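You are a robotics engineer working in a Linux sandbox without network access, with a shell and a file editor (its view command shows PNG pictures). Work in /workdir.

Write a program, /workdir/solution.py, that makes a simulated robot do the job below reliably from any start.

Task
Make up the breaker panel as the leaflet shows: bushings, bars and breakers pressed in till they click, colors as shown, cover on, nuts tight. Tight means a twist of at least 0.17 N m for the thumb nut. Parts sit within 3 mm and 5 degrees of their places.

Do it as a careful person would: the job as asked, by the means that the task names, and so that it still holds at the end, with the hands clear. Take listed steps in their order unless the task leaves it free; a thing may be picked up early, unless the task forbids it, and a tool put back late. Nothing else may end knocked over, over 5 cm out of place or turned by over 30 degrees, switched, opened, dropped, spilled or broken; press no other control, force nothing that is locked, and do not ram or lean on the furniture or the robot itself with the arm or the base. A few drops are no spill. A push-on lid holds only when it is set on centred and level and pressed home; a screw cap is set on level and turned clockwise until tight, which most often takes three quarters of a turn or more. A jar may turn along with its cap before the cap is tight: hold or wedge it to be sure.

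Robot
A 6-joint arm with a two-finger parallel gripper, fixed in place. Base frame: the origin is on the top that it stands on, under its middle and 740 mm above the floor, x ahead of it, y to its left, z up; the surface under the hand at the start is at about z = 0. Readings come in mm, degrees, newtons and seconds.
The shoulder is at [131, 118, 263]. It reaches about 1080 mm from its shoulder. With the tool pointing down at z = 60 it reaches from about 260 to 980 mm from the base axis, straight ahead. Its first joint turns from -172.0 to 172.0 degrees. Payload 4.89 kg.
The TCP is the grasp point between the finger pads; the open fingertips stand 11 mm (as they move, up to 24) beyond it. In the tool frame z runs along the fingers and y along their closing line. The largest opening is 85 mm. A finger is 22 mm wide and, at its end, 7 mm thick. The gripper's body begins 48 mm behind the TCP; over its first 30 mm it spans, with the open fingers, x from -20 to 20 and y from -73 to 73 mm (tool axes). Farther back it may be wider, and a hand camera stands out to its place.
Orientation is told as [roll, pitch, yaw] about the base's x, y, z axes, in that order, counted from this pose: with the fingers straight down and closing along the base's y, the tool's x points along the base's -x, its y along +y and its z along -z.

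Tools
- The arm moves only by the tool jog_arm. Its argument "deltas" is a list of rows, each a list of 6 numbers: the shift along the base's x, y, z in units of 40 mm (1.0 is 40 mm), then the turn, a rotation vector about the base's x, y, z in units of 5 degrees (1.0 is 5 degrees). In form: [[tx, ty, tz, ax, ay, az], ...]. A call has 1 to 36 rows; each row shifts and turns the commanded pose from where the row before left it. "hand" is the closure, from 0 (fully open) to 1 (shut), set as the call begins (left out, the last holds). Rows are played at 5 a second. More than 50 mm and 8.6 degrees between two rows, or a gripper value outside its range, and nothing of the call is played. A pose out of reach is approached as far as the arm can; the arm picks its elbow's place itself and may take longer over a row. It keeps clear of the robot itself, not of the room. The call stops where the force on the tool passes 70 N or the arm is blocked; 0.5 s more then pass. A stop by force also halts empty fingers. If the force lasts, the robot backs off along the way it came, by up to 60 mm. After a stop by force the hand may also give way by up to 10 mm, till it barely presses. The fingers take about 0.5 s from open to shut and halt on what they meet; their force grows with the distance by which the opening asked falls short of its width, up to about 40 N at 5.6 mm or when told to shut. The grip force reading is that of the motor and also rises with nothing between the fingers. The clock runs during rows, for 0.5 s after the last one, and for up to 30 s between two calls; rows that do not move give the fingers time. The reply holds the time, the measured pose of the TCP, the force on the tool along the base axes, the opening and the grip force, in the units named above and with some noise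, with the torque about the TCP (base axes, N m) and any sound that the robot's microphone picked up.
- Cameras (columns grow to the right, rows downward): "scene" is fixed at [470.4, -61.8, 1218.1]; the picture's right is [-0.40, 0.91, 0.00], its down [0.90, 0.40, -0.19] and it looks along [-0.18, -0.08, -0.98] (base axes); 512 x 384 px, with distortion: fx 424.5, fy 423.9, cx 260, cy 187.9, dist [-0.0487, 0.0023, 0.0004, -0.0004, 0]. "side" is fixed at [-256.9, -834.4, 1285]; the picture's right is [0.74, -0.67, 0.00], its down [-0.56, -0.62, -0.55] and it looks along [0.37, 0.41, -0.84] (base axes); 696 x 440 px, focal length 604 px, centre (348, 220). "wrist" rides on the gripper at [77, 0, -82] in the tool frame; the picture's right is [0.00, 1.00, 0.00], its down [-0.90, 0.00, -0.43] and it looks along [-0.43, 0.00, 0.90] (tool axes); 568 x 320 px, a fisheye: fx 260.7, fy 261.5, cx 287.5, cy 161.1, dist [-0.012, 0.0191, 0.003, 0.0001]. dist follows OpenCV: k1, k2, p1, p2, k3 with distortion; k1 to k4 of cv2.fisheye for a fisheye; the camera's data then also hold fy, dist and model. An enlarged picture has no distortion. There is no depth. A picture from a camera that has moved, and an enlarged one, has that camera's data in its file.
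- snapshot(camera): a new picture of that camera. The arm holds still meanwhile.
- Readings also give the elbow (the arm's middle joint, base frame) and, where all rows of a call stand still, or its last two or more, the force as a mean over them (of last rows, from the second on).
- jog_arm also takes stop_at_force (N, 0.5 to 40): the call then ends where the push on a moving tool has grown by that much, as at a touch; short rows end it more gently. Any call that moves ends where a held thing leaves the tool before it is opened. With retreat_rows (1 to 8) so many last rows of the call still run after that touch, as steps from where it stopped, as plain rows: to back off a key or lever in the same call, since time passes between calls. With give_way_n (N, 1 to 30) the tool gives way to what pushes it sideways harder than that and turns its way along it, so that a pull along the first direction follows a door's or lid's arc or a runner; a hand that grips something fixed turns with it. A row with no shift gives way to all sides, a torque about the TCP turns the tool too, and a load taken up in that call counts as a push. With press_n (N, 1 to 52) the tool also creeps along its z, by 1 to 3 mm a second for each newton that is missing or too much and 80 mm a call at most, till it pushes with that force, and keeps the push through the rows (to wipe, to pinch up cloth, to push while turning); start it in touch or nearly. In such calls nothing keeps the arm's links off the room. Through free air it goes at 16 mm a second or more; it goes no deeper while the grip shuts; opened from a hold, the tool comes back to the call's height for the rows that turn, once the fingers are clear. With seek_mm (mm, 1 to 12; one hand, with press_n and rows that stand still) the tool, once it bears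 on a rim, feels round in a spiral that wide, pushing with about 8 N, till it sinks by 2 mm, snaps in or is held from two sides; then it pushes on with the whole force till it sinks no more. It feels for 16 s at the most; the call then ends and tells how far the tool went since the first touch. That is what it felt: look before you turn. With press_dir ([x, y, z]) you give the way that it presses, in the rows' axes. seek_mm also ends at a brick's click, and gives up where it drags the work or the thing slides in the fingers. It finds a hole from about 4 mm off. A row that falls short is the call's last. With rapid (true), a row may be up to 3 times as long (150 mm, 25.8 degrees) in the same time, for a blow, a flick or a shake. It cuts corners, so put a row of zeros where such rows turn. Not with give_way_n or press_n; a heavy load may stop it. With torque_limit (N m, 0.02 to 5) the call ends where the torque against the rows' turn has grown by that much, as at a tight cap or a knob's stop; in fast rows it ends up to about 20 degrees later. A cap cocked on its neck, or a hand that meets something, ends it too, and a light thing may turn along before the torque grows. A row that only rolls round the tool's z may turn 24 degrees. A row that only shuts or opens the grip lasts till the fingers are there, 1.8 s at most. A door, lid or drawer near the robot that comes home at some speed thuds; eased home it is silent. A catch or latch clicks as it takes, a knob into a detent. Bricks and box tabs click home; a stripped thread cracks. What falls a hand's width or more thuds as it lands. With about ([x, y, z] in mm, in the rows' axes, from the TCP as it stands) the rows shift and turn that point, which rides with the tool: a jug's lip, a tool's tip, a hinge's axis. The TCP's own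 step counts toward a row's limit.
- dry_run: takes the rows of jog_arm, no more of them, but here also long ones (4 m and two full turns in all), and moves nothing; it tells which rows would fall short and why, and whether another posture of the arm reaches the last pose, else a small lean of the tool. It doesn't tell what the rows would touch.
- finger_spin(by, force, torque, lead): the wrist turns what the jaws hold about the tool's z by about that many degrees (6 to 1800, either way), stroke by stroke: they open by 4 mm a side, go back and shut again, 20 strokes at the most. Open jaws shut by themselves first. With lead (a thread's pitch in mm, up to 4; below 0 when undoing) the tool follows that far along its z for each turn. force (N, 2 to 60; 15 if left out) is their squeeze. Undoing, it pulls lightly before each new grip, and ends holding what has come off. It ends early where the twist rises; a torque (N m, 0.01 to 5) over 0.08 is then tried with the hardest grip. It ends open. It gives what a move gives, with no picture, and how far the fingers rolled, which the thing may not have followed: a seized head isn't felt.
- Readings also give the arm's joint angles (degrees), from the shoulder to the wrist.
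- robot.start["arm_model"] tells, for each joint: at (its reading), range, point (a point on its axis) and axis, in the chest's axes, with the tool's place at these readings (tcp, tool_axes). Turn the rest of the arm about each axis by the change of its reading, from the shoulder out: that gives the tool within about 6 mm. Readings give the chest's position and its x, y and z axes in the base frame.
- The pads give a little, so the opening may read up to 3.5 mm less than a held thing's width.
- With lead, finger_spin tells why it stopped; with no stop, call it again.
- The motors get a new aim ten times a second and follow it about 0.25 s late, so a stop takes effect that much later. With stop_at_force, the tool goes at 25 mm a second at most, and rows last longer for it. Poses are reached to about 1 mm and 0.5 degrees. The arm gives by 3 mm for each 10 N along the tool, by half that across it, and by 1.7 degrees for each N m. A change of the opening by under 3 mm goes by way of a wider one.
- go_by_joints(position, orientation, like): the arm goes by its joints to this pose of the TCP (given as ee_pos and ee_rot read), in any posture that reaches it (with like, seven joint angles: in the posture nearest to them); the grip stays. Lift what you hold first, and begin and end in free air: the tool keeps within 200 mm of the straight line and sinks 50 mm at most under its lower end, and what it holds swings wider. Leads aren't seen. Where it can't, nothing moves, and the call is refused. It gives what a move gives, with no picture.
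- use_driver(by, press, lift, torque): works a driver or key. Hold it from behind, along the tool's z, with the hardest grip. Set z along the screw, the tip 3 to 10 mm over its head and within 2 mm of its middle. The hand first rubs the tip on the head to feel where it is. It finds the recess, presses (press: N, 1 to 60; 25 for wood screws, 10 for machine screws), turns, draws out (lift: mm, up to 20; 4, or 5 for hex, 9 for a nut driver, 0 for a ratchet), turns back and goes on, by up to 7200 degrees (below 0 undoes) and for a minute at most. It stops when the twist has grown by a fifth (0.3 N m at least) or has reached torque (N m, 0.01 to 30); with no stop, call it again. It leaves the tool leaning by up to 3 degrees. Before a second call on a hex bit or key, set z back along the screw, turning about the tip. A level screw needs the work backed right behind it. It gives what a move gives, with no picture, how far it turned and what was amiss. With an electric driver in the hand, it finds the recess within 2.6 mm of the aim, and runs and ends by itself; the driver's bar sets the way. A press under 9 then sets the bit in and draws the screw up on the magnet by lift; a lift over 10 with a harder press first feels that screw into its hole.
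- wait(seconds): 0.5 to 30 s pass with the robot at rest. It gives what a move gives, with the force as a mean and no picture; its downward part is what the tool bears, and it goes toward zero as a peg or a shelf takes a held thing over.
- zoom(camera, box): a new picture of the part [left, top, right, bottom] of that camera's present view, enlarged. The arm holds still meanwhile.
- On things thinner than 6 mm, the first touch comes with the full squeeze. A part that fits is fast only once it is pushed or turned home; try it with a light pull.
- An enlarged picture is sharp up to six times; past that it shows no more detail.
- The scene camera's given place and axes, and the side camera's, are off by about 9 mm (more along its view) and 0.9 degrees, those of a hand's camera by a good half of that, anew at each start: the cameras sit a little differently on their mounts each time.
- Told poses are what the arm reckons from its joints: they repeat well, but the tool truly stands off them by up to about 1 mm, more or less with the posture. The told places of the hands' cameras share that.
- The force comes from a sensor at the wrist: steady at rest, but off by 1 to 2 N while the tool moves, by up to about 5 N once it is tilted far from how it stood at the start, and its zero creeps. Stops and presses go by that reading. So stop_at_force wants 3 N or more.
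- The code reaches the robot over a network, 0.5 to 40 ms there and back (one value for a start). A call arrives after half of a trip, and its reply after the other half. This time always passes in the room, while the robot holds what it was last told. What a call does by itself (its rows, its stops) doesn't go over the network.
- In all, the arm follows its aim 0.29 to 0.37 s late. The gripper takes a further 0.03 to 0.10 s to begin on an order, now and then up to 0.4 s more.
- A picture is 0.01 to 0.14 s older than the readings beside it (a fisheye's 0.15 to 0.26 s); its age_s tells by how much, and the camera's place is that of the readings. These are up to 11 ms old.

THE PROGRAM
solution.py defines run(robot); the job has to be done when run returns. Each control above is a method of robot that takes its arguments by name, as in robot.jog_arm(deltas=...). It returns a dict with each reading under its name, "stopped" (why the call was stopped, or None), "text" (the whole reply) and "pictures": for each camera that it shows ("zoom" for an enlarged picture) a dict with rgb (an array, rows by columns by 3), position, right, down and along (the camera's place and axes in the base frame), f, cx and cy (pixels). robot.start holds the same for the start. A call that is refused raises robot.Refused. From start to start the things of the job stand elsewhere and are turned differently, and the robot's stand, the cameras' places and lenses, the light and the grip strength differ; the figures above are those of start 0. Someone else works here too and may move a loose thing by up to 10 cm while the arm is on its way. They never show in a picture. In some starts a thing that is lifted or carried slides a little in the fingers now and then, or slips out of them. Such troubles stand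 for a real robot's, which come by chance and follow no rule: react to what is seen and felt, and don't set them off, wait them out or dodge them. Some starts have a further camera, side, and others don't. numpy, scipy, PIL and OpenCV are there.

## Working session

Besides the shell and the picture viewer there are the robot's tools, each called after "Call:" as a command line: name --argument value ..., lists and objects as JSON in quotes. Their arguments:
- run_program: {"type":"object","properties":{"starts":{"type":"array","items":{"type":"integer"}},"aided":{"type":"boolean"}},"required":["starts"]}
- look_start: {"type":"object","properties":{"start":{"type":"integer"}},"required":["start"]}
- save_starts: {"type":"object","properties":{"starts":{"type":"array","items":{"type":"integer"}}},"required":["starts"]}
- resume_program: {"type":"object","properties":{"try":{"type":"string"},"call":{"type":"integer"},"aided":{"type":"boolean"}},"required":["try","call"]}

Start 0 reads:
time: 0.0
ee_pos: [530.4, -125.3, 323.4]
ee_rot: [0.0, 0.0, 0.0]
force: [0.0, 0.0, 0.0]
ft_torque: [0.0, 0.0, 0.0]
grip_width: 85.2
gripper_force: 0.0
joint angles: [-30.9, -0.6, 0.0, 108.8, 108.2, 90.0, -30.9]
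elbow: [60.0, 8.1, 687.9]
chest position: [0.0, 0.0, 263.0]
chest axes: [[1.0, 0.0, 0.0], [0.0, 1.0, 0.0], [0.0, 0.0, 1.0]]
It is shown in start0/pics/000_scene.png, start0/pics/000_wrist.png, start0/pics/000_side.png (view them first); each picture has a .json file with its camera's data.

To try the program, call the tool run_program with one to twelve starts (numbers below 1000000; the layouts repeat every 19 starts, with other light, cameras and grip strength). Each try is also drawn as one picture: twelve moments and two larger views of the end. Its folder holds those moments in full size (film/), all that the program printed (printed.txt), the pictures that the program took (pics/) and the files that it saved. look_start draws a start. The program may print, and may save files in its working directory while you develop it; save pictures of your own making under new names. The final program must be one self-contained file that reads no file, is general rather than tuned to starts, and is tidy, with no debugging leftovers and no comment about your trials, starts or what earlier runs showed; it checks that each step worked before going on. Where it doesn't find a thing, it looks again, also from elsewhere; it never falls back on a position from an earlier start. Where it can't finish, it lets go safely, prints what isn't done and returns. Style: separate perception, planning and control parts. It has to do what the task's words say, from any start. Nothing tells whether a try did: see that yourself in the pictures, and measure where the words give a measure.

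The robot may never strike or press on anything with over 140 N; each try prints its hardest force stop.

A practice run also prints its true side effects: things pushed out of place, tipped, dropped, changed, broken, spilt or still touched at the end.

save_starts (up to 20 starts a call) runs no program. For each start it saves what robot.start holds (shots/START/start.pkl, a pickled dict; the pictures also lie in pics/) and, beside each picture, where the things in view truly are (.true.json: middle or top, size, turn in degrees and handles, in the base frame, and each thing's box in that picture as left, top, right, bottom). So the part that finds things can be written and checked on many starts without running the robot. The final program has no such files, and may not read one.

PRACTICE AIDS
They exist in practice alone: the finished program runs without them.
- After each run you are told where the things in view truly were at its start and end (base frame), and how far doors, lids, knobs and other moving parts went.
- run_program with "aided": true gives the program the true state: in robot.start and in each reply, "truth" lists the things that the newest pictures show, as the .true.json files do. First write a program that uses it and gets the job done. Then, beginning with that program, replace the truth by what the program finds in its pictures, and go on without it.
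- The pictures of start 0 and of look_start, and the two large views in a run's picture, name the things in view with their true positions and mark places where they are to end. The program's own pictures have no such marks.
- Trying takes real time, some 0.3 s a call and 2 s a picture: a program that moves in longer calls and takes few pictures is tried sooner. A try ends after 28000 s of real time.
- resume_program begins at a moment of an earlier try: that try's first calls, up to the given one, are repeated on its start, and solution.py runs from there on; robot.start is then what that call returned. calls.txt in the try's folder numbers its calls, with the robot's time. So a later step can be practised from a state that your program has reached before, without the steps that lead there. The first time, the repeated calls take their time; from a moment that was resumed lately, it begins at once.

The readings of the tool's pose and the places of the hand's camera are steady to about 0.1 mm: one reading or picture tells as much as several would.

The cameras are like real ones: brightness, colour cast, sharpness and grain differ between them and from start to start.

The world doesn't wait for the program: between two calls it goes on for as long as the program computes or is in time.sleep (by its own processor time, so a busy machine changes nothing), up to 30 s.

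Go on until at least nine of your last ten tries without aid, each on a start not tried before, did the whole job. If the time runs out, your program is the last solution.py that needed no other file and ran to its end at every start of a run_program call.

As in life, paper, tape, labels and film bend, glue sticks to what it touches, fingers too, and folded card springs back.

```bash
cd /workdir; ls -laR . | head -50; cat start0/pics/*.json; nproc; free -g; python3 -c "import cv2, scipy, numpy; print(cv2.__version__, scipy.__version__, numpy.__version__)"; pip list 2>/dev/null
```

```text
.:
total 16
drwxr-xr-x  4 agent agent 4096 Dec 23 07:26 .
drwxr-xr-x 22 root  root  4096 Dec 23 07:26 ..
drwxr-xr-x  2 agent agent 4096 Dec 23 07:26 pics
drwxr-xr-x  3 agent agent 4096 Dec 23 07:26 start0

./pics:
total 8
drwxr-xr-x 2 agent agent 4096 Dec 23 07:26 .
drwxr-xr-x 4 agent agent 4096 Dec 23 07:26 ..

./start0:
total 12
drwxr-xr-x 3 agent agent 4096 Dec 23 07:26 .
drwxr-xr-x 4 agent agent 4096 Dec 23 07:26 ..
drwxr-xr-x 2 agent agent 4096 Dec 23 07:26 pics

./start0/pics:
total 1056
drwxr-xr-x 2 agent agent   4096 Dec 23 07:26 .
drwxr-xr-x 3 agent agent   4096 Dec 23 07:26 ..
-rw-r--r-- 1 agent agent    275 Jan  1  1970 000_scene.json
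-rw-r--r-- 1 agent agent 289667 Jan  1  1970 000_scene.png
-rw-r--r-- 1 agent agent    192 Jan  1  1970 000_side.json
-rw-r--r-- 1 agent agent 452197 Jan  1  1970 000_side.png
-rw-r--r-- 1 agent agent    265 Jan  1  1970 000_wrist.json
-rw-r--r-- 1 agent agent 315223 Jan  1  1970 000_wrist.png
{"position": [470.4, -61.8, 1218.1], "right": [-0.4038, 0.9149, 0.0], "down": [0.8975, 0.3961, -0.1937], "along": [-0.1772, -0.0782, -0.9811], "f": 424.5, "cx": 260.0, "cy": 187.9, "fy": 423.9, "dist": [-0.0487, 0.0023, 0.0004, -0.0004, 0], "model": "radial", "age_s": 0.107}{"position": [-256.9, -834.4, 1285.0], "right": [0.74, -0.6726, 0.0], "down": [-0.5617, -0.618, -0.55], "along": [0.3699, 0.407, -0.8352], "f": 604.4, "cx": 348.0, "cy": 220.0, "age_s": 0.056}{"position": [453.6, -126.2, 405.1], "right": [0.0001, 1.0, 0.0], "down": [0.9035, -0.0001, 0.4286], "along": [0.4286, -0.0002, -0.9035], "f": 260.7, "cx": 287.5, "cy": 161.1, "fy": 261.5, "dist": [-0.012, 0.0191, 0.003, 0.0001], "model": "fisheye", "age_s": 0.172}2
               total        used        free      shared  buff/cache   available
Mem:               3           0           3           0           0           3
Swap:              0           0           0
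4.12.0 1.16.1 2.3.5
```

View /workdir/start0/pics/000_scene.png

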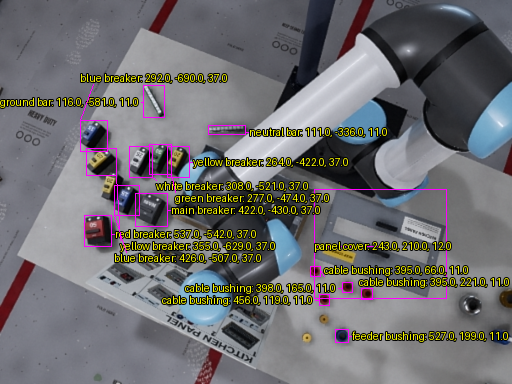

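View /workdir/start0/pics/000_wrist.png

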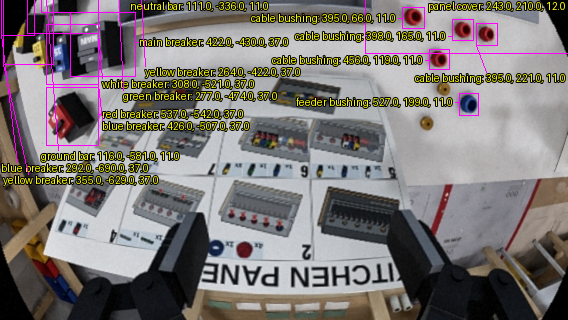

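View /workdir/start0/pics/000_side.png

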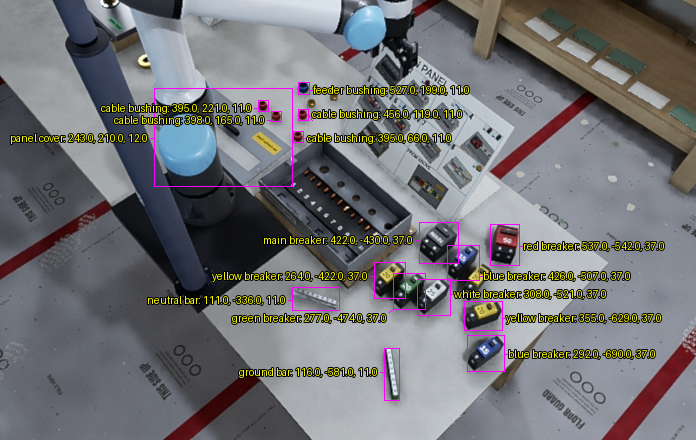

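Call:
save_starts --starts '[0,1,2,3,4,5,6,7,8,9,10,11,12,13,14,15,16,17,18]'

```text
shots/0: start.pkl, pics/000_scene.true.json, pics/000_wrist.true.json, pics/000_side.true.json
shots/1: start.pkl, pics/000_scene.true.json, pics/000_wrist.true.json, pics/000_side.true.json
shots/2: start.pkl, pics/000_scene.true.json, pics/000_wrist.true.json, pics/000_side.true.json
shots/3: start.pkl, pics/000_scene.true.json, pics/000_wrist.true.json, pics/000_side.true.json
shots/4: start.pkl, pics/000_scene.true.json, pics/000_wrist.true.json, pics/000_side.true.json
shots/5: start.pkl, pics/000_scene.true.json, pics/000_wrist.true.json, pics/000_side.true.json
shots/6: start.pkl, pics/000_scene.true.json, pics/000_wrist.true.json, pics/000_side.true.json
shots/7: start.pkl, pics/000_scene.true.json, pics/000_wrist.true.json, pics/000_side.true.json
shots/8: start.pkl, pics/000_scene.true.json, pics/000_wrist.true.json, pics/000_side.true.json
shots/9: start.pkl, pics/000_scene.true.json, pics/000_wrist.true.json, pics/000_side.true.json
shots/10: start.pkl, pics/000_scene.true.json, pics/000_wrist.true.json, pics/000_side.true.json
shots/11: start.pkl, pics/000_scene.true.json, pics/000_wrist.true.json, pics/000_side.true.json
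shots/12: start.pkl, pics/000_scene.true.json, pics/000_wrist.true.json, pics/000_side.true.json
shots/13: start.pkl, pics/000_scene.true.json, pics/000_wrist.true.json, pics/000_side.true.json
shots/14: start.pkl, pics/000_scene.true.json, pics/000_wrist.true.json, pics/000_side.true.json
shots/15: start.pkl, pics/000_scene.true.json, pics/000_wrist.true.json, pics/000_side.true.json
shots/16: start.pkl, pics/000_scene.true.json, pics/000_wrist.true.json, pics/000_side.true.json
shots/17: start.pkl, pics/000_scene.true.json, pics/000_wrist.true.json, pics/000_side.true.json
shots/18: start.pkl, pics/000_scene.true.json, pics/000_wrist.true.json, pics/000_side.true.json
```

```bash
cd /workdir; ls -R shots/0; cat shots/0/pics/000_side.true.json; echo; cat shots/0/pics/000_scene.true.json; python3 -c "
import pickle
d=pickle.load(open('shots/0/start.pkl','rb'))
for k,v in d.items():
    if k=='pictures':
        for c,p in v.items(): print(c,{a:(b if a!='rgb' else b.shape) for a,b in p.items()})
    else: print(k,v)
"
```

```text
shots/0:
pics
start.pkl

shots/0/pics:
000_scene.json
000_scene.png
000_scene.true.json
000_side.json
000_side.png
000_side.true.json
000_wrist.json
000_wrist.png
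000_wrist.true.json
{"time_s": 0.0, "things": [{"name": "panel cover", "centre": [243.0, 210.0, 12.0], "size": [334.0, 214.0, 23.0], "yaw": -86.0, "tilt": 0, "foot_top_z": [0.0, 23.0], "box": [154, 88, 292, 186]}, {"name": "feeder bushing", "centre": [527.0, 199.0, 11.0], "size": [34.0, 34.0, 22.0], "yaw": -98.0, "tilt": 0, "foot_top_z": [0.0, 22.0], "box": [298, 82, 309, 94]}, {"name": "cable bushing", "centre": [398.0, 165.0, 11.0], "size": [28.0, 28.0, 22.0], "yaw": -105.0, "tilt": 0, "foot_top_z": [0.0, 22.0], "box": [271, 111, 281, 121]}, {"name": "cable bushing", "centre": [395.0, 221.0, 11.0], "size": [28.0, 28.0, 22.0], "yaw": -85.0, "tilt": 0, "foot_top_z": [0.0, 22.0], "box": [258, 100, 268, 111]}, {"name": "cable bushing", "centre": [456.0, 119.0, 11.0], "size": [28.0, 28.0, 22.0], "yaw": -109.0, "tilt": 0, "foot_top_z": [0.0, 22.0], "box": [298, 109, 308, 120]}, {"name": "cable bushing", "centre": [395.0, 66.0, 11.0], "size": [28.0, 28.0, 22.0], "yaw": -109.0, "tilt": 0, "foot_top_z": [0.0, 22.0], "box": [293, 131, 303, 142]}, {"name": "neutral bar", "centre": [111.0, -336.0, 11.0], "size": [110.0, 16.0, 22.0], "yaw": -63.0, "tilt": 0, "foot_top_z": [0.0, 22.0], "box": [292, 287, 339, 310]}, {"name": "ground bar", "centre": [116.0, -581.0, 11.0], "size": [110.0, 16.0, 22.0], "yaw": -126.0, "tilt": 0, "foot_top_z": [0.0, 22.0], "box": [384, 348, 399, 400]}, {"name": "main breaker", "centre": [422.0, -430.0, 37.0], "size": [50.0, 76.0, 74.0], "yaw": -90.0, "tilt": 0, "foot_top_z": [0.0, 74.0], "box": [419, 222, 458, 263]}, {"name": "red breaker", "centre": [537.0, -542.0, 37.0], "size": [50.0, 76.0, 74.0], "yaw": -56.0, "tilt": 0, "foot_top_z": [0.0, 74.0], "box": [490, 224, 519, 265]}, {"name": "yellow breaker", "centre": [264.0, -422.0, 37.0], "size": [25.0,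 76.0, 74.0], "yaw": -90.0, "tilt": 0, "foot_top_z": [0.0, 74.0], "box": [374, 262, 405, 298]}, {"name": "blue breaker", "centre": [292.0, -690.0, 37.0], "size": [25.0, 76.0, 74.0], "yaw": -98.0, "tilt": 0, "foot_top_z": [0.0, 74.0], "box": [467, 335, 504, 371]}, {"name": "white breaker", "centre": [308.0, -521.0, 37.0], "size": [25.0, 76.0, 74.0], "yaw": -91.0, "tilt": 0, "foot_top_z": [0.0, 74.0], "box": [417, 279, 450, 315]}, {"name": "yellow breaker", "centre": [355.0, -629.0, 37.0], "size": [25.0, 76.0, 74.0], "yaw": -113.0, "tilt": 0, "foot_top_z": [0.0, 74.0], "box": [464, 301, 502, 330]}, {"name": "green breaker", "centre": [277.0, -474.0, 37.0], "size": [25.0, 76.0, 74.0], "yaw": -89.0, "tilt": 0, "foot_top_z": [0.0, 74.0], "box": [393, 273, 425, 309]}, {"name": "blue breaker", "centre": [426.0, -507.0, 37.0], "size": [25.0, 76.0, 74.0], "yaw": -88.0, "tilt": 0, "foot_top_z": [0.0, 74.0], "box": [447, 245, 479, 280]}]}
{"time_s": 0.0, "things": [{"name": "panel cover", "centre": [243.0, 210.0, 12.0], "size": [334.0, 214.0, 23.0], "yaw": -86.0, "tilt": 0, "foot_top_z": [0.0, 23.0], "box": [314, 189, 446, 298]}, {"name": "feeder bushing", "centre": [527.0, 199.0, 11.0], "size": [34.0, 34.0, 22.0], "yaw": -98.0, "tilt": 0, "foot_top_z": [0.0, 22.0], "box": [335, 329, 348, 342]}, {"name": "cable bushing", "centre": [398.0, 165.0, 11.0], "size": [28.0, 28.0, 22.0], "yaw": -105.0, "tilt": 0, "foot_top_z": [0.0, 22.0], "box": [342, 282, 352, 292]}, {"name": "cable bushing", "centre": [395.0, 221.0, 11.0], "size": [28.0, 28.0, 22.0], "yaw": -85.0, "tilt": 0, "foot_top_z": [0.0, 22.0], "box": [361, 288, 372, 299]}, {"name": "cable bushing", "centre": [456.0, 119.0, 11.0], "size": [28.0, 28.0, 22.0], "yaw": -109.0, "tilt": 0, "foot_top_z": [0.0, 22.0], "box": [319, 294, 329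, 305]}, {"name": "cable bushing", "centre": [395.0, 66.0, 11.0], "size": [28.0, 28.0, 22.0], "yaw": -109.0, "tilt": 0, "foot_top_z": [0.0, 22.0], "box": [310, 266, 320, 276]}, {"name": "neutral bar", "centre": [111.0, -336.0, 11.0], "size": [110.0, 16.0, 22.0], "yaw": -63.0, "tilt": 0, "foot_top_z": [0.0, 22.0], "box": [208, 125, 245, 134]}, {"name": "ground bar", "centre": [116.0, -581.0, 11.0], "size": [110.0, 16.0, 22.0], "yaw": -126.0, "tilt": 0, "foot_top_z": [0.0, 22.0], "box": [143, 85, 164, 117]}, {"name": "main breaker", "centre": [422.0, -430.0, 37.0], "size": [50.0, 76.0, 74.0], "yaw": -90.0, "tilt": 0, "foot_top_z": [0.0, 74.0], "box": [135, 193, 167, 226]}, {"name": "red breaker", "centre": [537.0, -542.0, 37.0], "size": [50.0, 76.0, 74.0], "yaw": -56.0, "tilt": 0, "foot_top_z": [0.0, 74.0], "box": [84, 215, 111, 246]}, {"name": "yellow breaker", "centre": [264.0, -422.0, 37.0], "size": [25.0, 76.0, 74.0], "yaw": -90.0, "tilt": 0, "foot_top_z": [0.0, 74.0], "box": [167, 146, 189, 177]}, {"name": "blue breaker", "centre": [292.0, -690.0, 37.0], "size": [25.0, 76.0, 74.0], "yaw": -98.0, "tilt": 0, "foot_top_z": [0.0, 74.0], "box": [80, 120, 107, 151]}, {"name": "white breaker", "centre": [308.0, -521.0, 37.0], "size": [25.0, 76.0, 74.0], "yaw": -91.0, "tilt": 0, "foot_top_z": [0.0, 74.0], "box": [129, 146, 152, 177]}, {"name": "yellow breaker", "centre": [355.0, -629.0, 37.0], "size": [25.0, 76.0, 74.0], "yaw": -113.0, "tilt": 0, "foot_top_z": [0.0, 74.0], "box": [86, 148, 116, 175]}, {"name": "green breaker", "centre": [277.0, -474.0, 37.0], "size": [25.0, 76.0, 74.0], "yaw": -89.0, "tilt": 0, "foot_top_z": [0.0, 74.0], "box": [149, 144, 171, 174]}, {"name": "blue breaker", "centre": [426.0, -507.0, 37.0], "size": [25.0, 76.0, 74.0], "yaw": -88.0, "tilt": 0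, "foot_top_z": [0.0, 74.0], "box": [114, 185, 139, 215]}]}stopped None
text time: 0.0
ee_pos: [530.4, -125.3, 323.4]
ee_rot: [0.0, 0.0, 0.0]
force: [0.0, 0.0, 0.0]
ft_torque: [0.0, 0.0, 0.0]
grip_width: 85.2
gripper_force: 0.0
joint angles: [-30.9, -0.6, 0.0, 108.8, 108.2, 90.0, -30.9]
elbow: [60.0, 8.1, 687.9]
chest position: [0.0, 0.0, 263.0]
chest axes: [[1.0, 0.0, 0.0], [0.0, 1.0, 0.0], [0.0, 0.0, 1.0]]
time 0.0
ee_pos [530.4, -125.3, 323.4]
ee_rot [0.0, 0.0, 0.0]
force [0.0, 0.0, 0.0]
ft_torque [0.0, 0.0, 0.0]
grip_width 85.2
gripper_force 0.0
joint angles [-30.9, -0.6, 0.0, 108.8, 108.2, 90.0, -30.9]
elbow [60.0, 8.1, 687.9]
chest position [0.0, 0.0, 263.0]
chest axes [[1.0, 0.0, 0.0], [0.0, 1.0, 0.0], [0.0, 0.0, 1.0]]
scene {'position': array([ 470.4,  -61.8, 1218.1]), 'right': array([-0.4038,  0.9149,  0.    ]), 'down': array([ 0.8975,  0.3961, -0.1937]), 'along': array([-0.1772, -0.0782, -0.9811]), 'f': 424.5, 'cx': 260.0, 'cy': 187.9, 'fy': 423.9, 'dist': array([-0.0487,  0.0023,  0.0004, -0.0004,  0.    ]), 'model': 'radial', 'age_s': 0.107, 'rgb': (384, 512, 3)}
wrist {'position': array([ 453.6, -126.2,  405.1]), 'right': array([1.e-04, 1.e+00, 0.e+00]), 'down': array([ 9.035e-01, -1.000e-04,  4.286e-01]), 'along': array([ 4.286e-01, -2.000e-04, -9.035e-01]), 'f': 260.7, 'cx': 287.5, 'cy': 161.1, 'fy': 261.5, 'dist': array([-0.012 ,  0.0191,  0.003 ,  0.0001]), 'model': 'fisheye', 'age_s': 0.172, 'rgb': (320, 568, 3)}
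side {'position': array([-256.9, -834.4, 1285. ]), 'right': array([ 0.74  , -0.6726,  0.    ]), 'down': array([-0.5617, -0.618 , -0.55  ]), 'along': array([ 0.3699,  0.407 , -0.8352]), 'f': 604.4, 'cx': 348.0, 'cy': 220.0, 'age_s': 0.056, 'rgb': (440, 696, 3)}
arm_model {'at': [-30.91, -0.59, 0.0, 108.78, 108.18, 89.99, -30.88], 'range': [[-170.0, 170.0], [-95.0, 112.0], [0.0, 0.0], [2.0, 164.0], [-66.0, 273.0], [-170.0, 170.0], [-175.0, 175.0]], 'point': [[60.0, 0.0, 0.0], [130.9, 118.4, 0.0], [130.9, 118.4, 0.0], [59.9, 8.2, 425.0], [379.4, -183.0, 302.6], [444.6, -74.1, 302.6], [530.4, -125.4, 202.6]], 'axis': [[0.0, 0.0, 1.0], [0.5136, 0.858, 0.0], [0.0, 0.0, 0.0], [0.5136, 0.858, 0.0], [-0.5136, -0.858, 0.0], [-0.858, 0.5136, 0.0002], [-0.0001, 0.0002, -1.0]], 'slides': [False, False, False, False, False, False, False], 'tcp': [530.4, -125.4, 60.5], 'tool_axes': [[-1.0, 0.0004, 0.0001], [0.0004, 1.0, 0.0002], [-0.0001, 0.0002, -1.0]]}
```

Call:
look_start --start 1

```text
time: 0.0
ee_pos: [394.0, -212.2, 318.7]
ee_rot: [0.0, 0.0, -0.1]
force: [0.0, 0.0, 0.0]
ft_torque: [0.0, 0.0, 0.0]
grip_width: 85.2
gripper_force: 0.0
joint angles: [-52.3, -14.0, 0.0, 121.0, 107.1, 90.0, -52.2]
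elbow: [2.9, 86.1, 674.9]
chest position: [-0.0, 0.1, 263.0]
chest axes: [[1.0, 0.0, 0.0], [0.0, 1.0, 0.0], [0.0, 0.0, 1.0]]
pictures: runs/002_start1/pics/000_scene.png, runs/002_start1/pics/000_wrist.png, runs/002_start1/pics/000_side.png
```

```bash
cd /workdir; mkdir -p v; python3 -c "
from PIL import Image
for cam,sz in (('scene',(512,384)),('wrist',(568,320)),('side',(696,440))):
  for part in range(2):
    ids=list(range(part*10,min(19,part*10+10)))
    cols=3
    W=Image.new('RGB',(sz[0]*cols,sz[1]*4))
    for n,i in enumerate(ids):
        W.paste(Image.open(f'shots/{i}/pics/000_{cam}.png'),((n%cols)*sz[0],(n//cols)*sz[1]))
    W.save(f'v/{cam}_{part}.png')
"
```

```text
(no output)
```

View /workdir/v/scene_0.png

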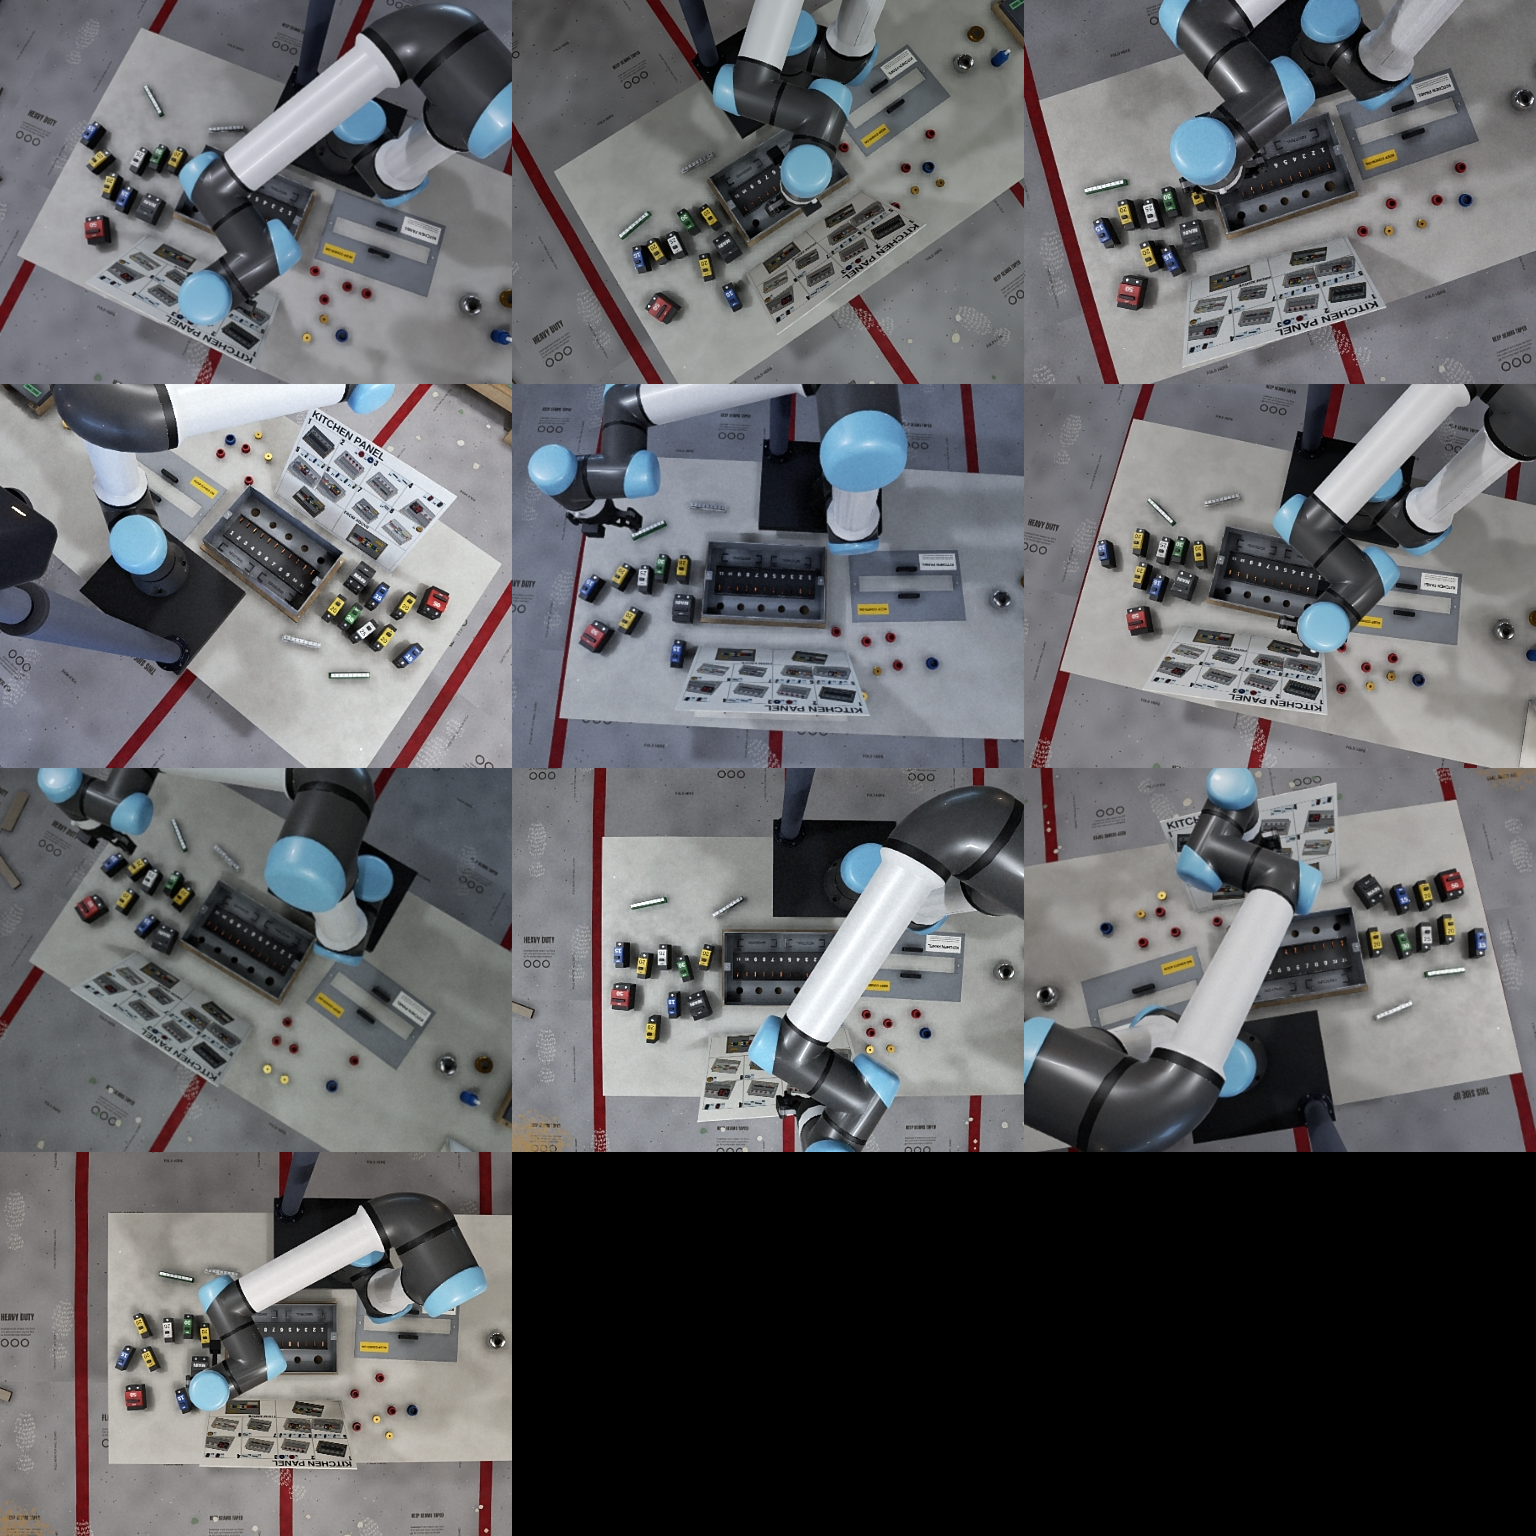

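View /workdir/v/side_0.png

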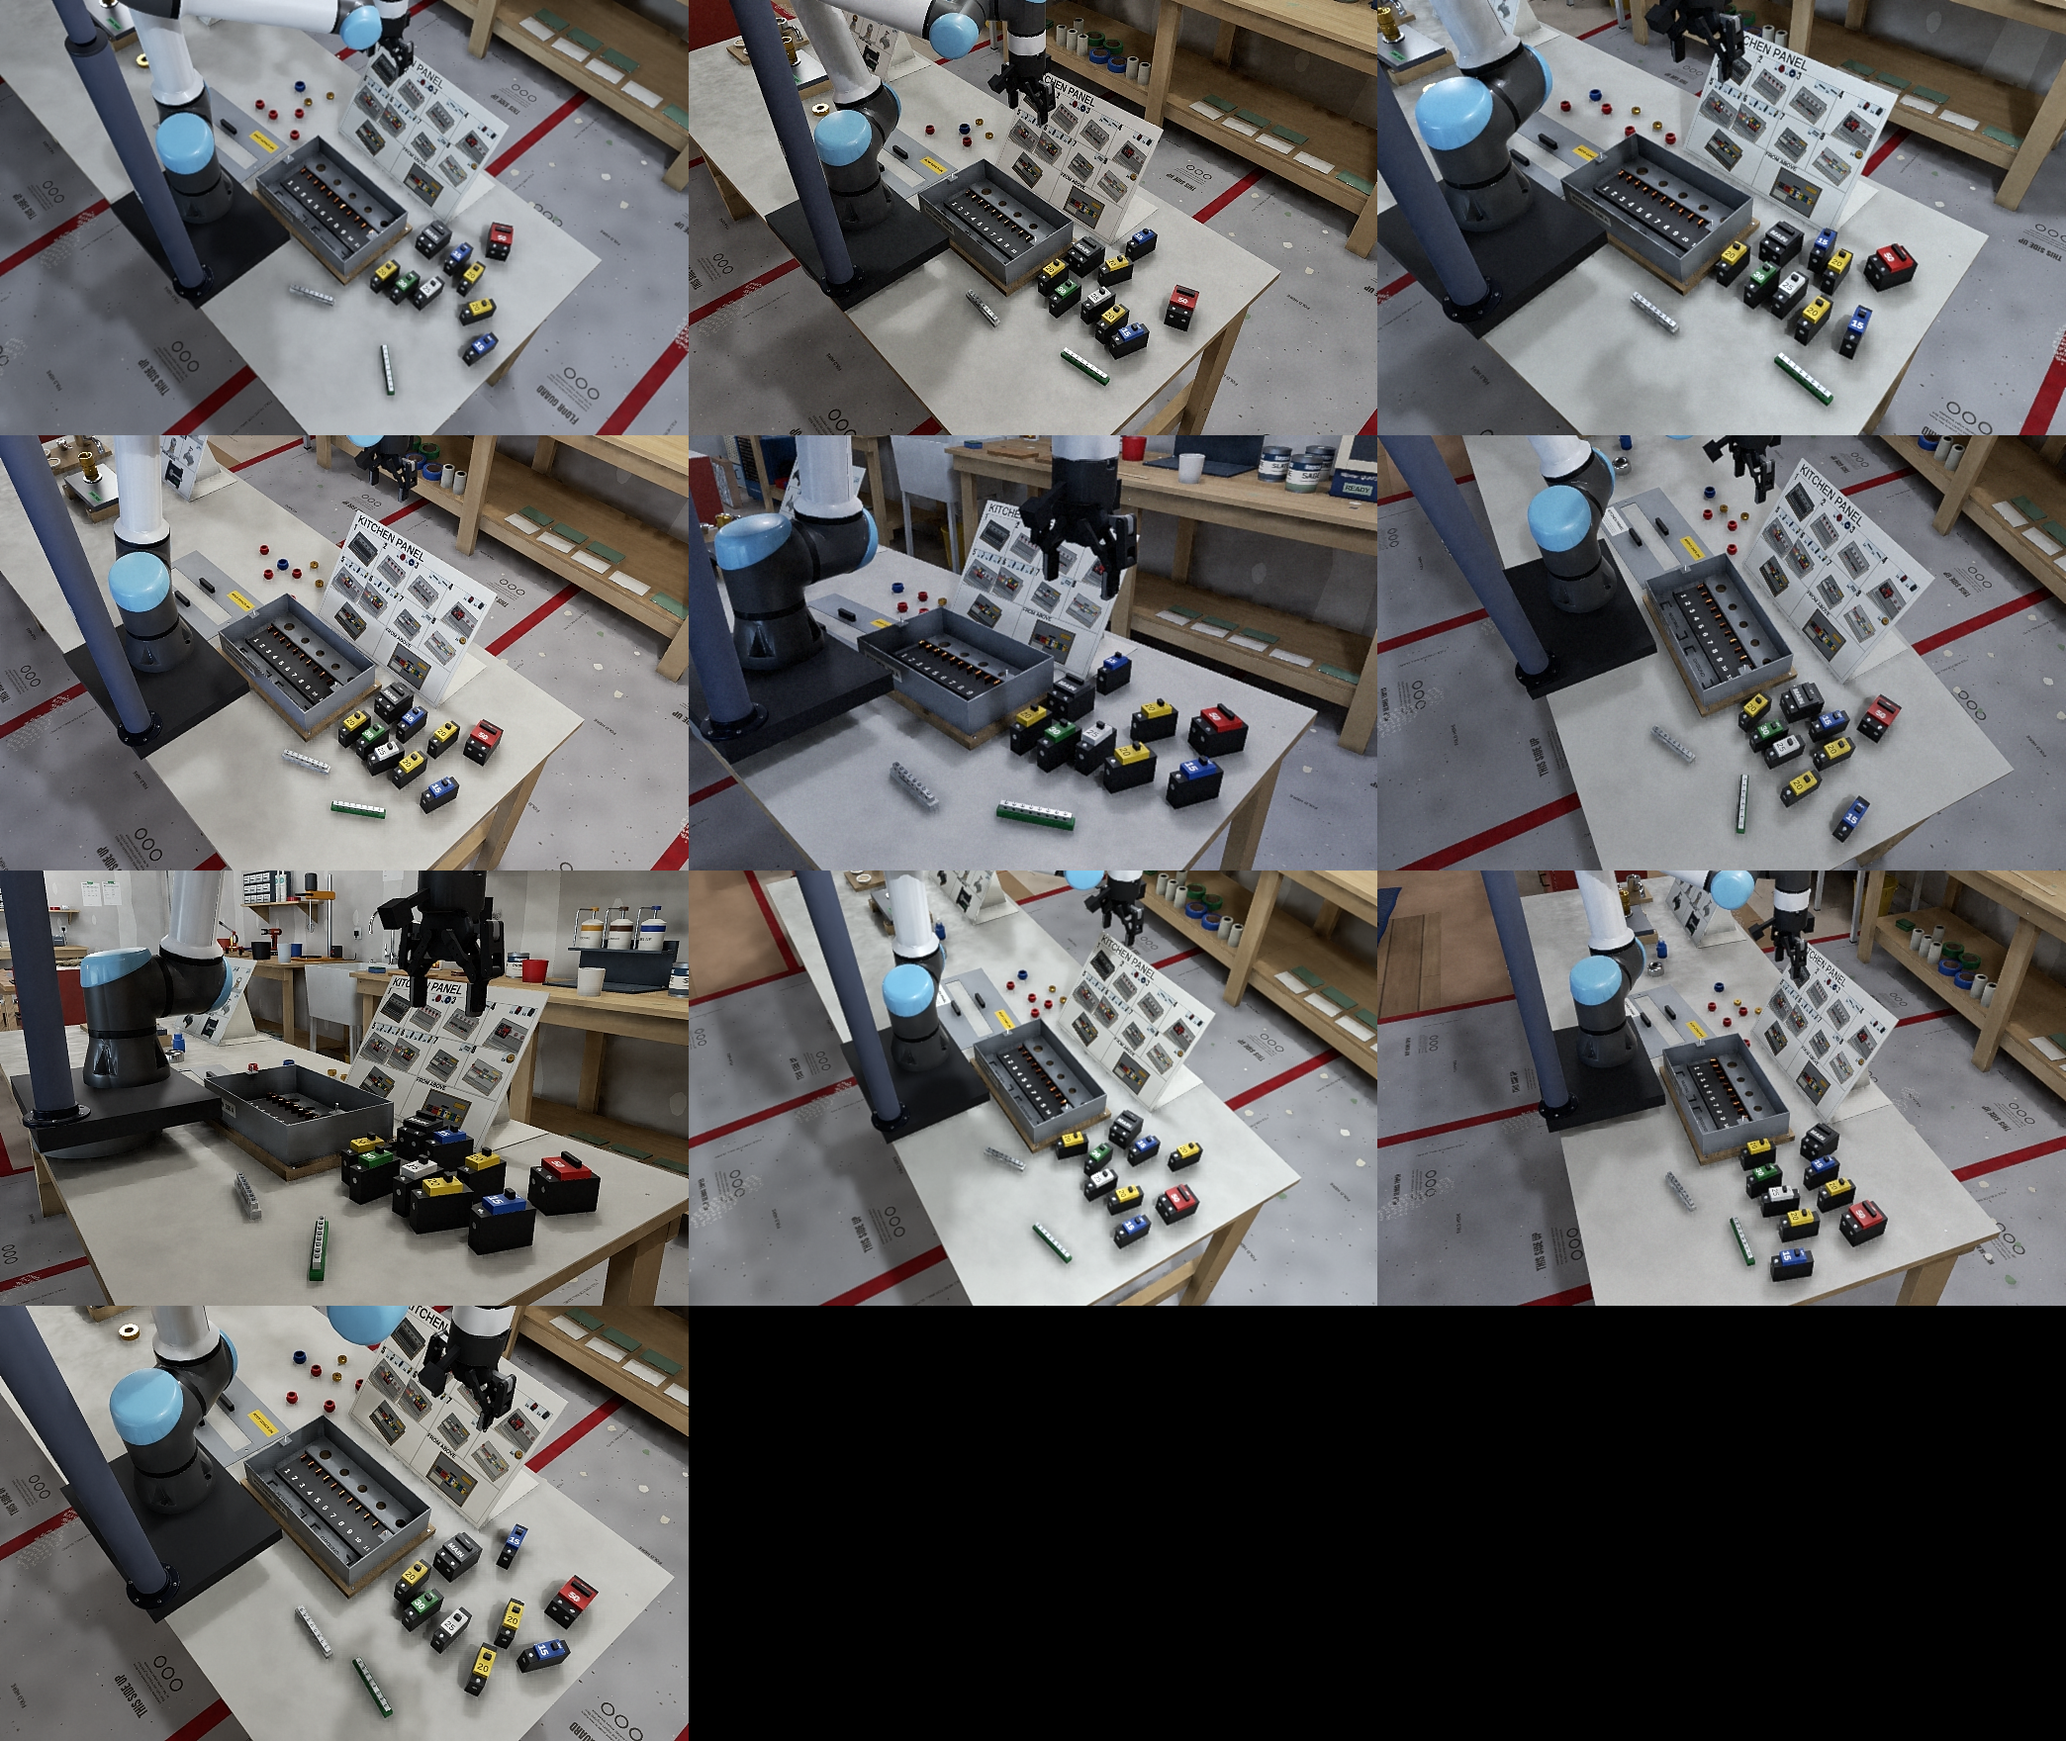

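```bash
cd /workdir; python3 -c "
import json,pickle
for i in range(19):
    T={}
    for c in ('scene','wrist','side'):
        for t in json.load(open(f'shots/{i}/pics/000_{c}.true.json'))['things']:
            T[(t['name'],tuple(t['centre']))]=t
    d=pickle.load(open(f'shots/{i}/start.pkl','rb'))
    print(i,d['ee_pos'],d['ee_rot'], d['pictures']['scene']['position'])
    print('   ','; '.join(f\"{k[0].replace(' breaker','').replace(' bushing','_b')} {[int(x) for x in k[1]]} {int(t['yaw'])}\" for k,t in sorted(T.items())))
"
```

```text
0 [530.4, -125.3, 323.4] [0.0, 0.0, 0.0] [ 470.4  -61.8 1218.1]
    blue [292, -690, 37] -98; blue [426, -507, 37] -88; cable_b [395, 66, 11] -109; cable_b [395, 221, 11] -85; cable_b [398, 165, 11] -105; cable_b [456, 119, 11] -109; feeder_b [527, 199, 11] -98; green [277, -474, 37] -89; ground bar [116, -581, 11] -126; main [422, -430, 37] -90; neutral bar [111, -336, 11] -63; panel cover [243, 210, 12] -86; red [537, -542, 37] -56; white [308, -521, 37] -91; yellow [264, -422, 37] -90; yellow [355, -629, 37] -113
1 [394.0, -212.2, 318.7] [0.0, 0.0, -0.1] [ 468.4 -333.3 1207.4]
    blue [278, -640, 37] -107; blue [506, -481, 37] -97; cable_b [325, 29, 11] -68; cable_b [434, 271, 11] -110; cable_b [477, 147, 11] -90; cable_b [554, 51, 11] -54; feeder_b [512, 204, 11] -120; green [262, -473, 37] -89; ground bar [179, -611, 11] -82; main [384, -418, 37] -90; neutral bar [123, -360, 11] -94; panel cover [271, 233, 12] -88; red [425, -659, 37] -68; white [299, -535, 37] -96; yellow [285, -587, 37] -90; yellow [285, -413, 37] -88
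2 [325.5, -294.2, 382.8] [-0.1, 0.0, -0.1] [ 453.6 -241.  1191.8]
    blue [304, -651, 37] -80; blue [423, -510, 37] -81; cable_b [430, 271, 11] -73; cable_b [461, 64, 11] -75; cable_b [490, 181, 11] -100; cable_b [505, -31, 11] -104; feeder_b [514, 252, 11] -107; green [282, -472, 37] -92; ground bar [185, -627, 11] -95; main [382, -443, 37] -93; neutral bar [121, -357, 11] -91; panel cover [271, 182, 12] -90; red [467, -631, 37] -119; white [295, -523, 37] -91; yellow [278, -584, 37] -91; yellow [287, -402, 37] -87
3 [619.0, -154.7, 359.3] [0.0, 0.0, 0.0] [   9.8 -391.  1143.3]
    blue [296, -657, 37] -102; blue [379, -500, 37] -88; cable_b [440, 9, 11] -55; cable_b [459, 137, 11] -82; cable_b [516, 234, 11] -113; cable_b [521, 86, 11] -79; feeder_b [516, 144, 11] -58; green [285, -474, 37] -90; ground bar [159, -566, 11] -51; main [392, -431, 37] -91; neutral bar [151, -409, 11] -65; panel cover [269, 209, 12] -89; red [461, -634, 37] -79; white [275, -525, 37] -106; yellow [277, -425, 37] -90; yellow [293, -577, 37] -93
4 [246.0, -526.7, 322.9] [0.0, 0.1, 0.0] [ 546.7 -164.4 1221.8]
    blue [337, -685, 37] -117; blue [508, -419, 37] -94; cable_b [425, 18, 11] -123; cable_b [433, 173, 11] -102; cable_b [448, 105, 11] -65; cable_b [511, 193, 11] -102; feeder_b [501, 291, 11] -52; green [269, -487, 37] -95; ground bar [147, -548, 11] -61; main [383, -416, 37] -91; neutral bar [67, -376, 11] -94; panel cover [277, 226, 12] -87; red [473, -652, 37] -119; white [304, -532, 37] -89; yellow [269, -425, 37] -91; yellow [300, -599, 37] -115
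5 [432.7, -74.9, 307.0] [0.0, 0.0, 0.0] [ 452.6 -136.7 1221.5]
    blue [342, -684, 37] -66; blue [406, -508, 37] -93; cable_b [455, 193, 11] -88; cable_b [456, 41, 11] -57; cable_b [497, 122, 11] -69; cable_b [571, 65, 11] -69; feeder_b [500, 276, 11] -118; green [285, -474, 37] -90; ground bar [179, -568, 11] -121; main [383, -438, 37] -95; neutral bar [105, -398, 11] -64; panel cover [288, 198, 12] -85; red [508, -538, 37] -65; white [297, -518, 37] -90; yellow [284, -415, 37] -70; yellow [288, -595, 37] -85
6 [291.8, -572.0, 286.5] [-0.1, 0.0, 0.0] [ 443.7  -64.4 1228.2]
    blue [312, -667, 37] -108; blue [420, -473, 37] -101; cable_b [439, 258, 11] -100; cable_b [445, 32, 11] -97; cable_b [501, 88, 11] -109; cable_b [508, 33, 11] -85; feeder_b [536, 239, 11] -126; green [269, -476, 37] -87; ground bar [123, -555, 11] -126; main [425, -405, 37] -82; neutral bar [110, -387, 11] -104; panel cover [276, 226, 12] -96; red [462, -649, 37] -114; white [296, -537, 37] -86; yellow [284, -593, 37] -110; yellow [292, -427, 37] -96
7 [552.9, -137.2, 371.1] [0.0, 0.0, 0.0] [ 253.2 -226.9 1214. ]
    blue [262, -664, 37] -91; blue [411, -508, 37] -89; cable_b [439, 225, 11] -116; cable_b [441, 71, 11] -113; cable_b [468, 137, 11] -79; cable_b [497, 86, 11] -74; feeder_b [499, 255, 11] -101; green [303, -475, 37] -75; ground bar [106, -592, 11] -78; main [412, -433, 37] -70; neutral bar [117, -351, 11] -58; panel cover [289, 208, 12] -93; red [387, -660, 37] -95; white [269, -536, 37] -90; yellow [269, -412, 37] -104; yellow [294, -595, 37] -99
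8 [492.7, -108.0, 309.6] [0.0, 0.0, 0.0] [ 108.  -143.9 1231.6]
    blue [261, -683, 37] -100; blue [416, -499, 37] -82; cable_b [413, 222, 11] -81; cable_b [428, 129, 11] -80; cable_b [440, 9, 11] -62; cable_b [493, 164, 11] -105; feeder_b [471, 320, 11] -70; green [292, -477, 37] -83; ground bar [200, -586, 11] -92; main [452, -419, 37] -67; neutral bar [120, -426, 11] -77; panel cover [252, 229, 12] -82; red [435, -644, 37] -84; white [301, -541, 37] -99; yellow [308, -404, 37] -91; yellow [312, -607, 37] -96
9 [400.8, -365.4, 360.7] [0.0, 0.0, 0.0] [ 296.9 -290.8 1583.7]
    blue [361, -677, 37] -116; blue [494, -496, 37] -72; cable_b [427, 124, 11] -78; cable_b [477, 43, 11] -100; cable_b [532, 162, 11] -91; cable_b [582, 50, 11] -61; feeder_b [531, 228, 11] -57; green [264, -480, 37] -93; ground bar [106, -520, 11] -101; main [395, -443, 37] -92; neutral bar [93, -378, 11] -97; panel cover [263, 215, 12] -93; red [484, -644, 37] -86; white [275, -540, 37] -87; yellow [262, -622, 37] -66; yellow [292, -426, 37] -85
10 [519.0, -359.6, 341.2] [0.0, 0.0, 0.0] [ 513.3 -413.5 1536.7]
    blue [330, -671, 37] -115; blue [412, -488, 37] -96; cable_b [435, 87, 11] -93; cable_b [446, 0, 11] -65; cable_b [503, 108, 11] -97; cable_b [568, 162, 11] -91; feeder_b [521, 271, 11] -88; green [301, -469, 37] -87; ground bar [100, -594, 11] -60; main [417, -413, 37] -72; neutral bar [128, -396, 11] -90; panel cover [276, 202, 12] -94; red [524, -508, 37] -85; white [275, -522, 37] -96; yellow [283, -605, 37] -106; yellow [301, -422, 37] -94
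11 [459.6, -292.5, 305.8] [0.0, 0.0, 0.0] [ 699.8 -238.3 1155.3]
    blue [337, -649, 37] -81; blue [460, -503, 37] -94; cable_b [417, 238, 11] -77; cable_b [436, 159, 11] -87; cable_b [465, 66, 11] -95; cable_b [529, 36, 11] -61; feeder_b [531, 299, 11] -119; green [287, -479, 37] -89; ground bar [182, -491, 11] -125; main [425, -429, 37] -97; neutral bar [85, -411, 11] -95; panel cover [248, 211, 12] -81; red [492, -647, 37] -78; white [303, -525, 37] -87; yellow [270, -585, 37] -101; yellow [297, -418, 37] -88
12 [416.1, -389.2, 344.5] [0.0, 0.0, 0.1] [ 508.9 -508.3 1506.3]
    blue [292, -644, 37] -87; blue [385, -508, 37] -87; cable_b [425, 70, 11] -72; cable_b [444, 251, 11] -83; cable_b [495, 67, 11] -97; cable_b [556, 55, 11] -96; feeder_b [552, 171, 11] -96; green [271, -478, 37] -68; ground bar [160, -628, 11] -122; main [416, -435, 37] -102; neutral bar [154, -394, 11] -67; panel cover [255, 195, 12] -90; red [415, -649, 37] -96; white [270, -538, 37] -87; yellow [272, -398, 37] -91; yellow [308, -596, 37] -87
13 [130.8, -459.2, 306.8] [-0.1, 0.0, 0.0] [ 664.3 -325.9 1161. ]
    blue [301, -645, 37] -112; blue [400, -507, 37] -97; cable_b [467, 96, 11] -105; cable_b [495, -42, 11] -57; cable_b [500, 152, 11] -63; cable_b [528, 210, 11] -110; feeder_b [487, 278, 11] -95; green [304, -467, 37] -87; ground bar [189, -570, 11] -94; main [404, -432, 37] -67; neutral bar [63, -376, 11] -100; panel cover [266, 198, 12] -77; red [414, -608, 37] -90; white [269, -535, 37] -102; yellow [285, -587, 37] -90; yellow [300, -413, 37] -106
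14 [562.0, 51.8, 379.0] [0.0, -0.1, 0.1] [ 290.6   53.4 1228.5]
    blue [305, -635, 37] -89; blue [510, -488, 37] -74; cable_b [445, 103, 11] -84; cable_b [447, -6, 11] -83; cable_b [495, 197, 11] -95; cable_b [547, 119, 11] -75; feeder_b [548, 173, 11] -98; green [285, -474, 37] -90; ground bar [182, -581, 11] -119; main [396, -411, 37] -88; neutral bar [141, -455, 11] -93; panel cover [259, 227, 12] -80; red [406, -666, 37] -109; white [285, -524, 37] -96; yellow [273, -574, 37] -98; yellow [280, -424, 37] -106
15 [641.4, -23.6, 336.9] [0.0, 0.0, 0.0] [ 259.   -86.7 1582.1]
    blue [286, -669, 37] -117; blue [459, -507, 37] -89; cable_b [434, 130, 11] -87; cable_b [452, 59, 11] -110; cable_b [474, 212, 11] -122; cable_b [490, 114, 11] -97; feeder_b [561, 257, 11] -70; green [285, -474, 37] -90; ground bar [137, -582, 11] -92; main [416, -435, 37] -79; neutral bar [88, -386, 11] -93; panel cover [278, 202, 12] -96; red [423, -644, 37] -96; white [301, -518, 37] -89; yellow [277, -427, 37] -98; yellow [314, -607, 37] -94
16 [532.2, -188.5, 388.0] [0.0, 0.0, 0.1] [ 267.7 -211.9 1243.1]
    blue [288, -679, 37] -106; blue [432, -511, 37] -83; cable_b [431, 99, 11] -85; cable_b [436, 155, 11] -79; cable_b [486, 96, 11] -110; cable_b [501, 174, 11] -70; feeder_b [550, 276, 11] -118; green [286, -469, 37] -89; ground bar [83, -496, 11] -126; main [405, -438, 37] -82; neutral bar [176, -466, 11] -93; panel cover [271, 215, 12] -83; red [444, -640, 37] -119; white [262, -521, 37] -89; yellow [274, -591, 37] -65; yellow [274, -420, 37] -92
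17 [493.6, -248.5, 369.0] [-0.1, 0.0, 0.1] [ 655.7 -217.8 1164.6]
    blue [292, -690, 37] -111; blue [424, -482, 37] -113; cable_b [444, 260, 11] -110; cable_b [446, 58, 11] -113; cable_b [503, 42, 11] -87; cable_b [558, 61, 11] -54; feeder_b [560, 255, 11] -91; green [289, -468, 37] -95; ground bar [164, -538, 11] -94; main [415, -412, 37] -84; neutral bar [136, -387, 11] -55; panel cover [299, 207, 12] -88; red [398, -637, 37] -56; white [281, -517, 37] -86; yellow [297, -595, 37] -90; yellow [316, -419, 37] -81
18 [452.6, 54.3, 337.9] [0.0, -0.1, 0.1] [ 765.3  -65.4 1504.4]
    blue [262, -671, 37] -91; blue [535, -458, 37] -107; cable_b [414, 117, 11] -80; cable_b [451, 69, 11] -104; cable_b [453, 191, 11] -91; cable_b [501, 237, 11] -113; feeder_b [560, 256, 11] -110; green [305, -480, 37] -89; ground bar [78, -570, 11] -123; main [427, -418, 37] -90; neutral bar [100, -331, 11] -83; panel cover [249, 223, 12] -99; red [482, -632, 37] -114; white [279, -529, 37] -85; yellow [260, -602, 37] -90; yellow [273, -411, 37] -84
```

View /workdir/runs/002_start1/pics/000_wrist.png

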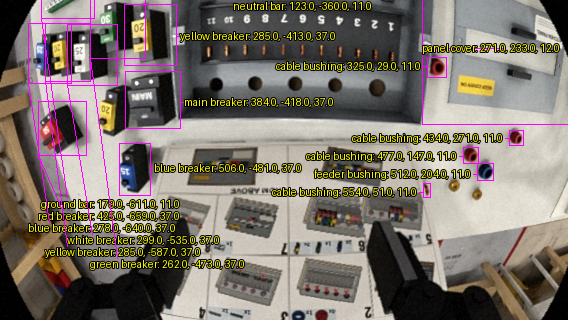

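```bash
cd /workdir; cat > lib0.py <<'EOF'
import numpy as np, pickle
from scipy.spatial.transform import Rotation as Rot
R0=np.diag([-1.,1,-1])
def rpy(r): return Rot.from_euler('xyz',r,degrees=True)
class A:
    def __init__(s,robot):
        s.r=robot; s.last=robot.start; s.n=0
    def go(s,p,rot=(0,0,0),hand=None,step=45,**kw):
        p0=np.array(s.last['ee_pos']); d=np.array(p,float)-p0
        rv=(rpy(rot)*rpy(s.last['ee_rot']).inv()).as_rotvec(degrees=True)
        n=int(max(1,np.ceil(np.linalg.norm(d)/step),np.ceil(np.linalg.norm(rv)/8)))
        rows=[list(d/n/40)+list(rv/n/5)]*n
        if hand is not None: kw['hand']=hand
        s.last=s.r.jog_arm(deltas=rows,**kw)
        print('go',np.round(p,1),rot,'->',s.last['text'].replace('\n',' | '), list(s.last.get('pictures',{})))
        return s.last
    def keep(s,name,r):
        pickle.dump({k:v for k,v in r.items()},open(name+'.pkl','wb'))
        from PIL import Image
        for c,p in r['pictures'].items(): Image.fromarray(p['rgb']).save(f'{name}_{c}.png')
    def snap(s,name,cam='wrist'):
        r=s.r.snapshot(camera=cam); s.keep(name,r); return r
    def zoom(s,name,box,cam='wrist'):
        r=s.r.zoom(camera=cam,box=box); s.keep(name,r); print(name,r['text'],{k:(v if k!='rgb' else v.shape) for k,v in r['pictures']['zoom'].items()}); return r
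EOF
cat lib0.py > solution.py; cat >> solution.py <<'EOF'
def run(robot):
    a=A(robot)
    a.go([400,-180,330])
    a.go([400,-180,260],(0,-30,0))
    a.snap('leaf')
    a.zoom('leafz',[140,0,430,200])
    a.zoom('leafz2',[190,0,380,107])
    a.zoom('leafz3',[190,100,380,207])
    a.go([300,-180,260],(0,20,0))
    a.snap('box')
    a.zoom('boxz',[140,40,430,240])
    a.go([330,-540,260],(0,20,0))
    a.snap('brk')
    a.zoom('brkz',[140,40,430,240])
    a.go([400,-180,300],(0,20,0))
    a.go([400,180,300],(0,20,0))
    a.snap('cov')
    a.zoom('covz',[140,40,430,240])
    a.snap('scene','scene')
    a.zoom('scenez',[160,140,340,280],'scene')
    a.zoom('sidez',[330,30,530,230],'side')
    a.zoom('sidez2',[250,130,430,300],'side')
EOF
```

```text
(no output)
```

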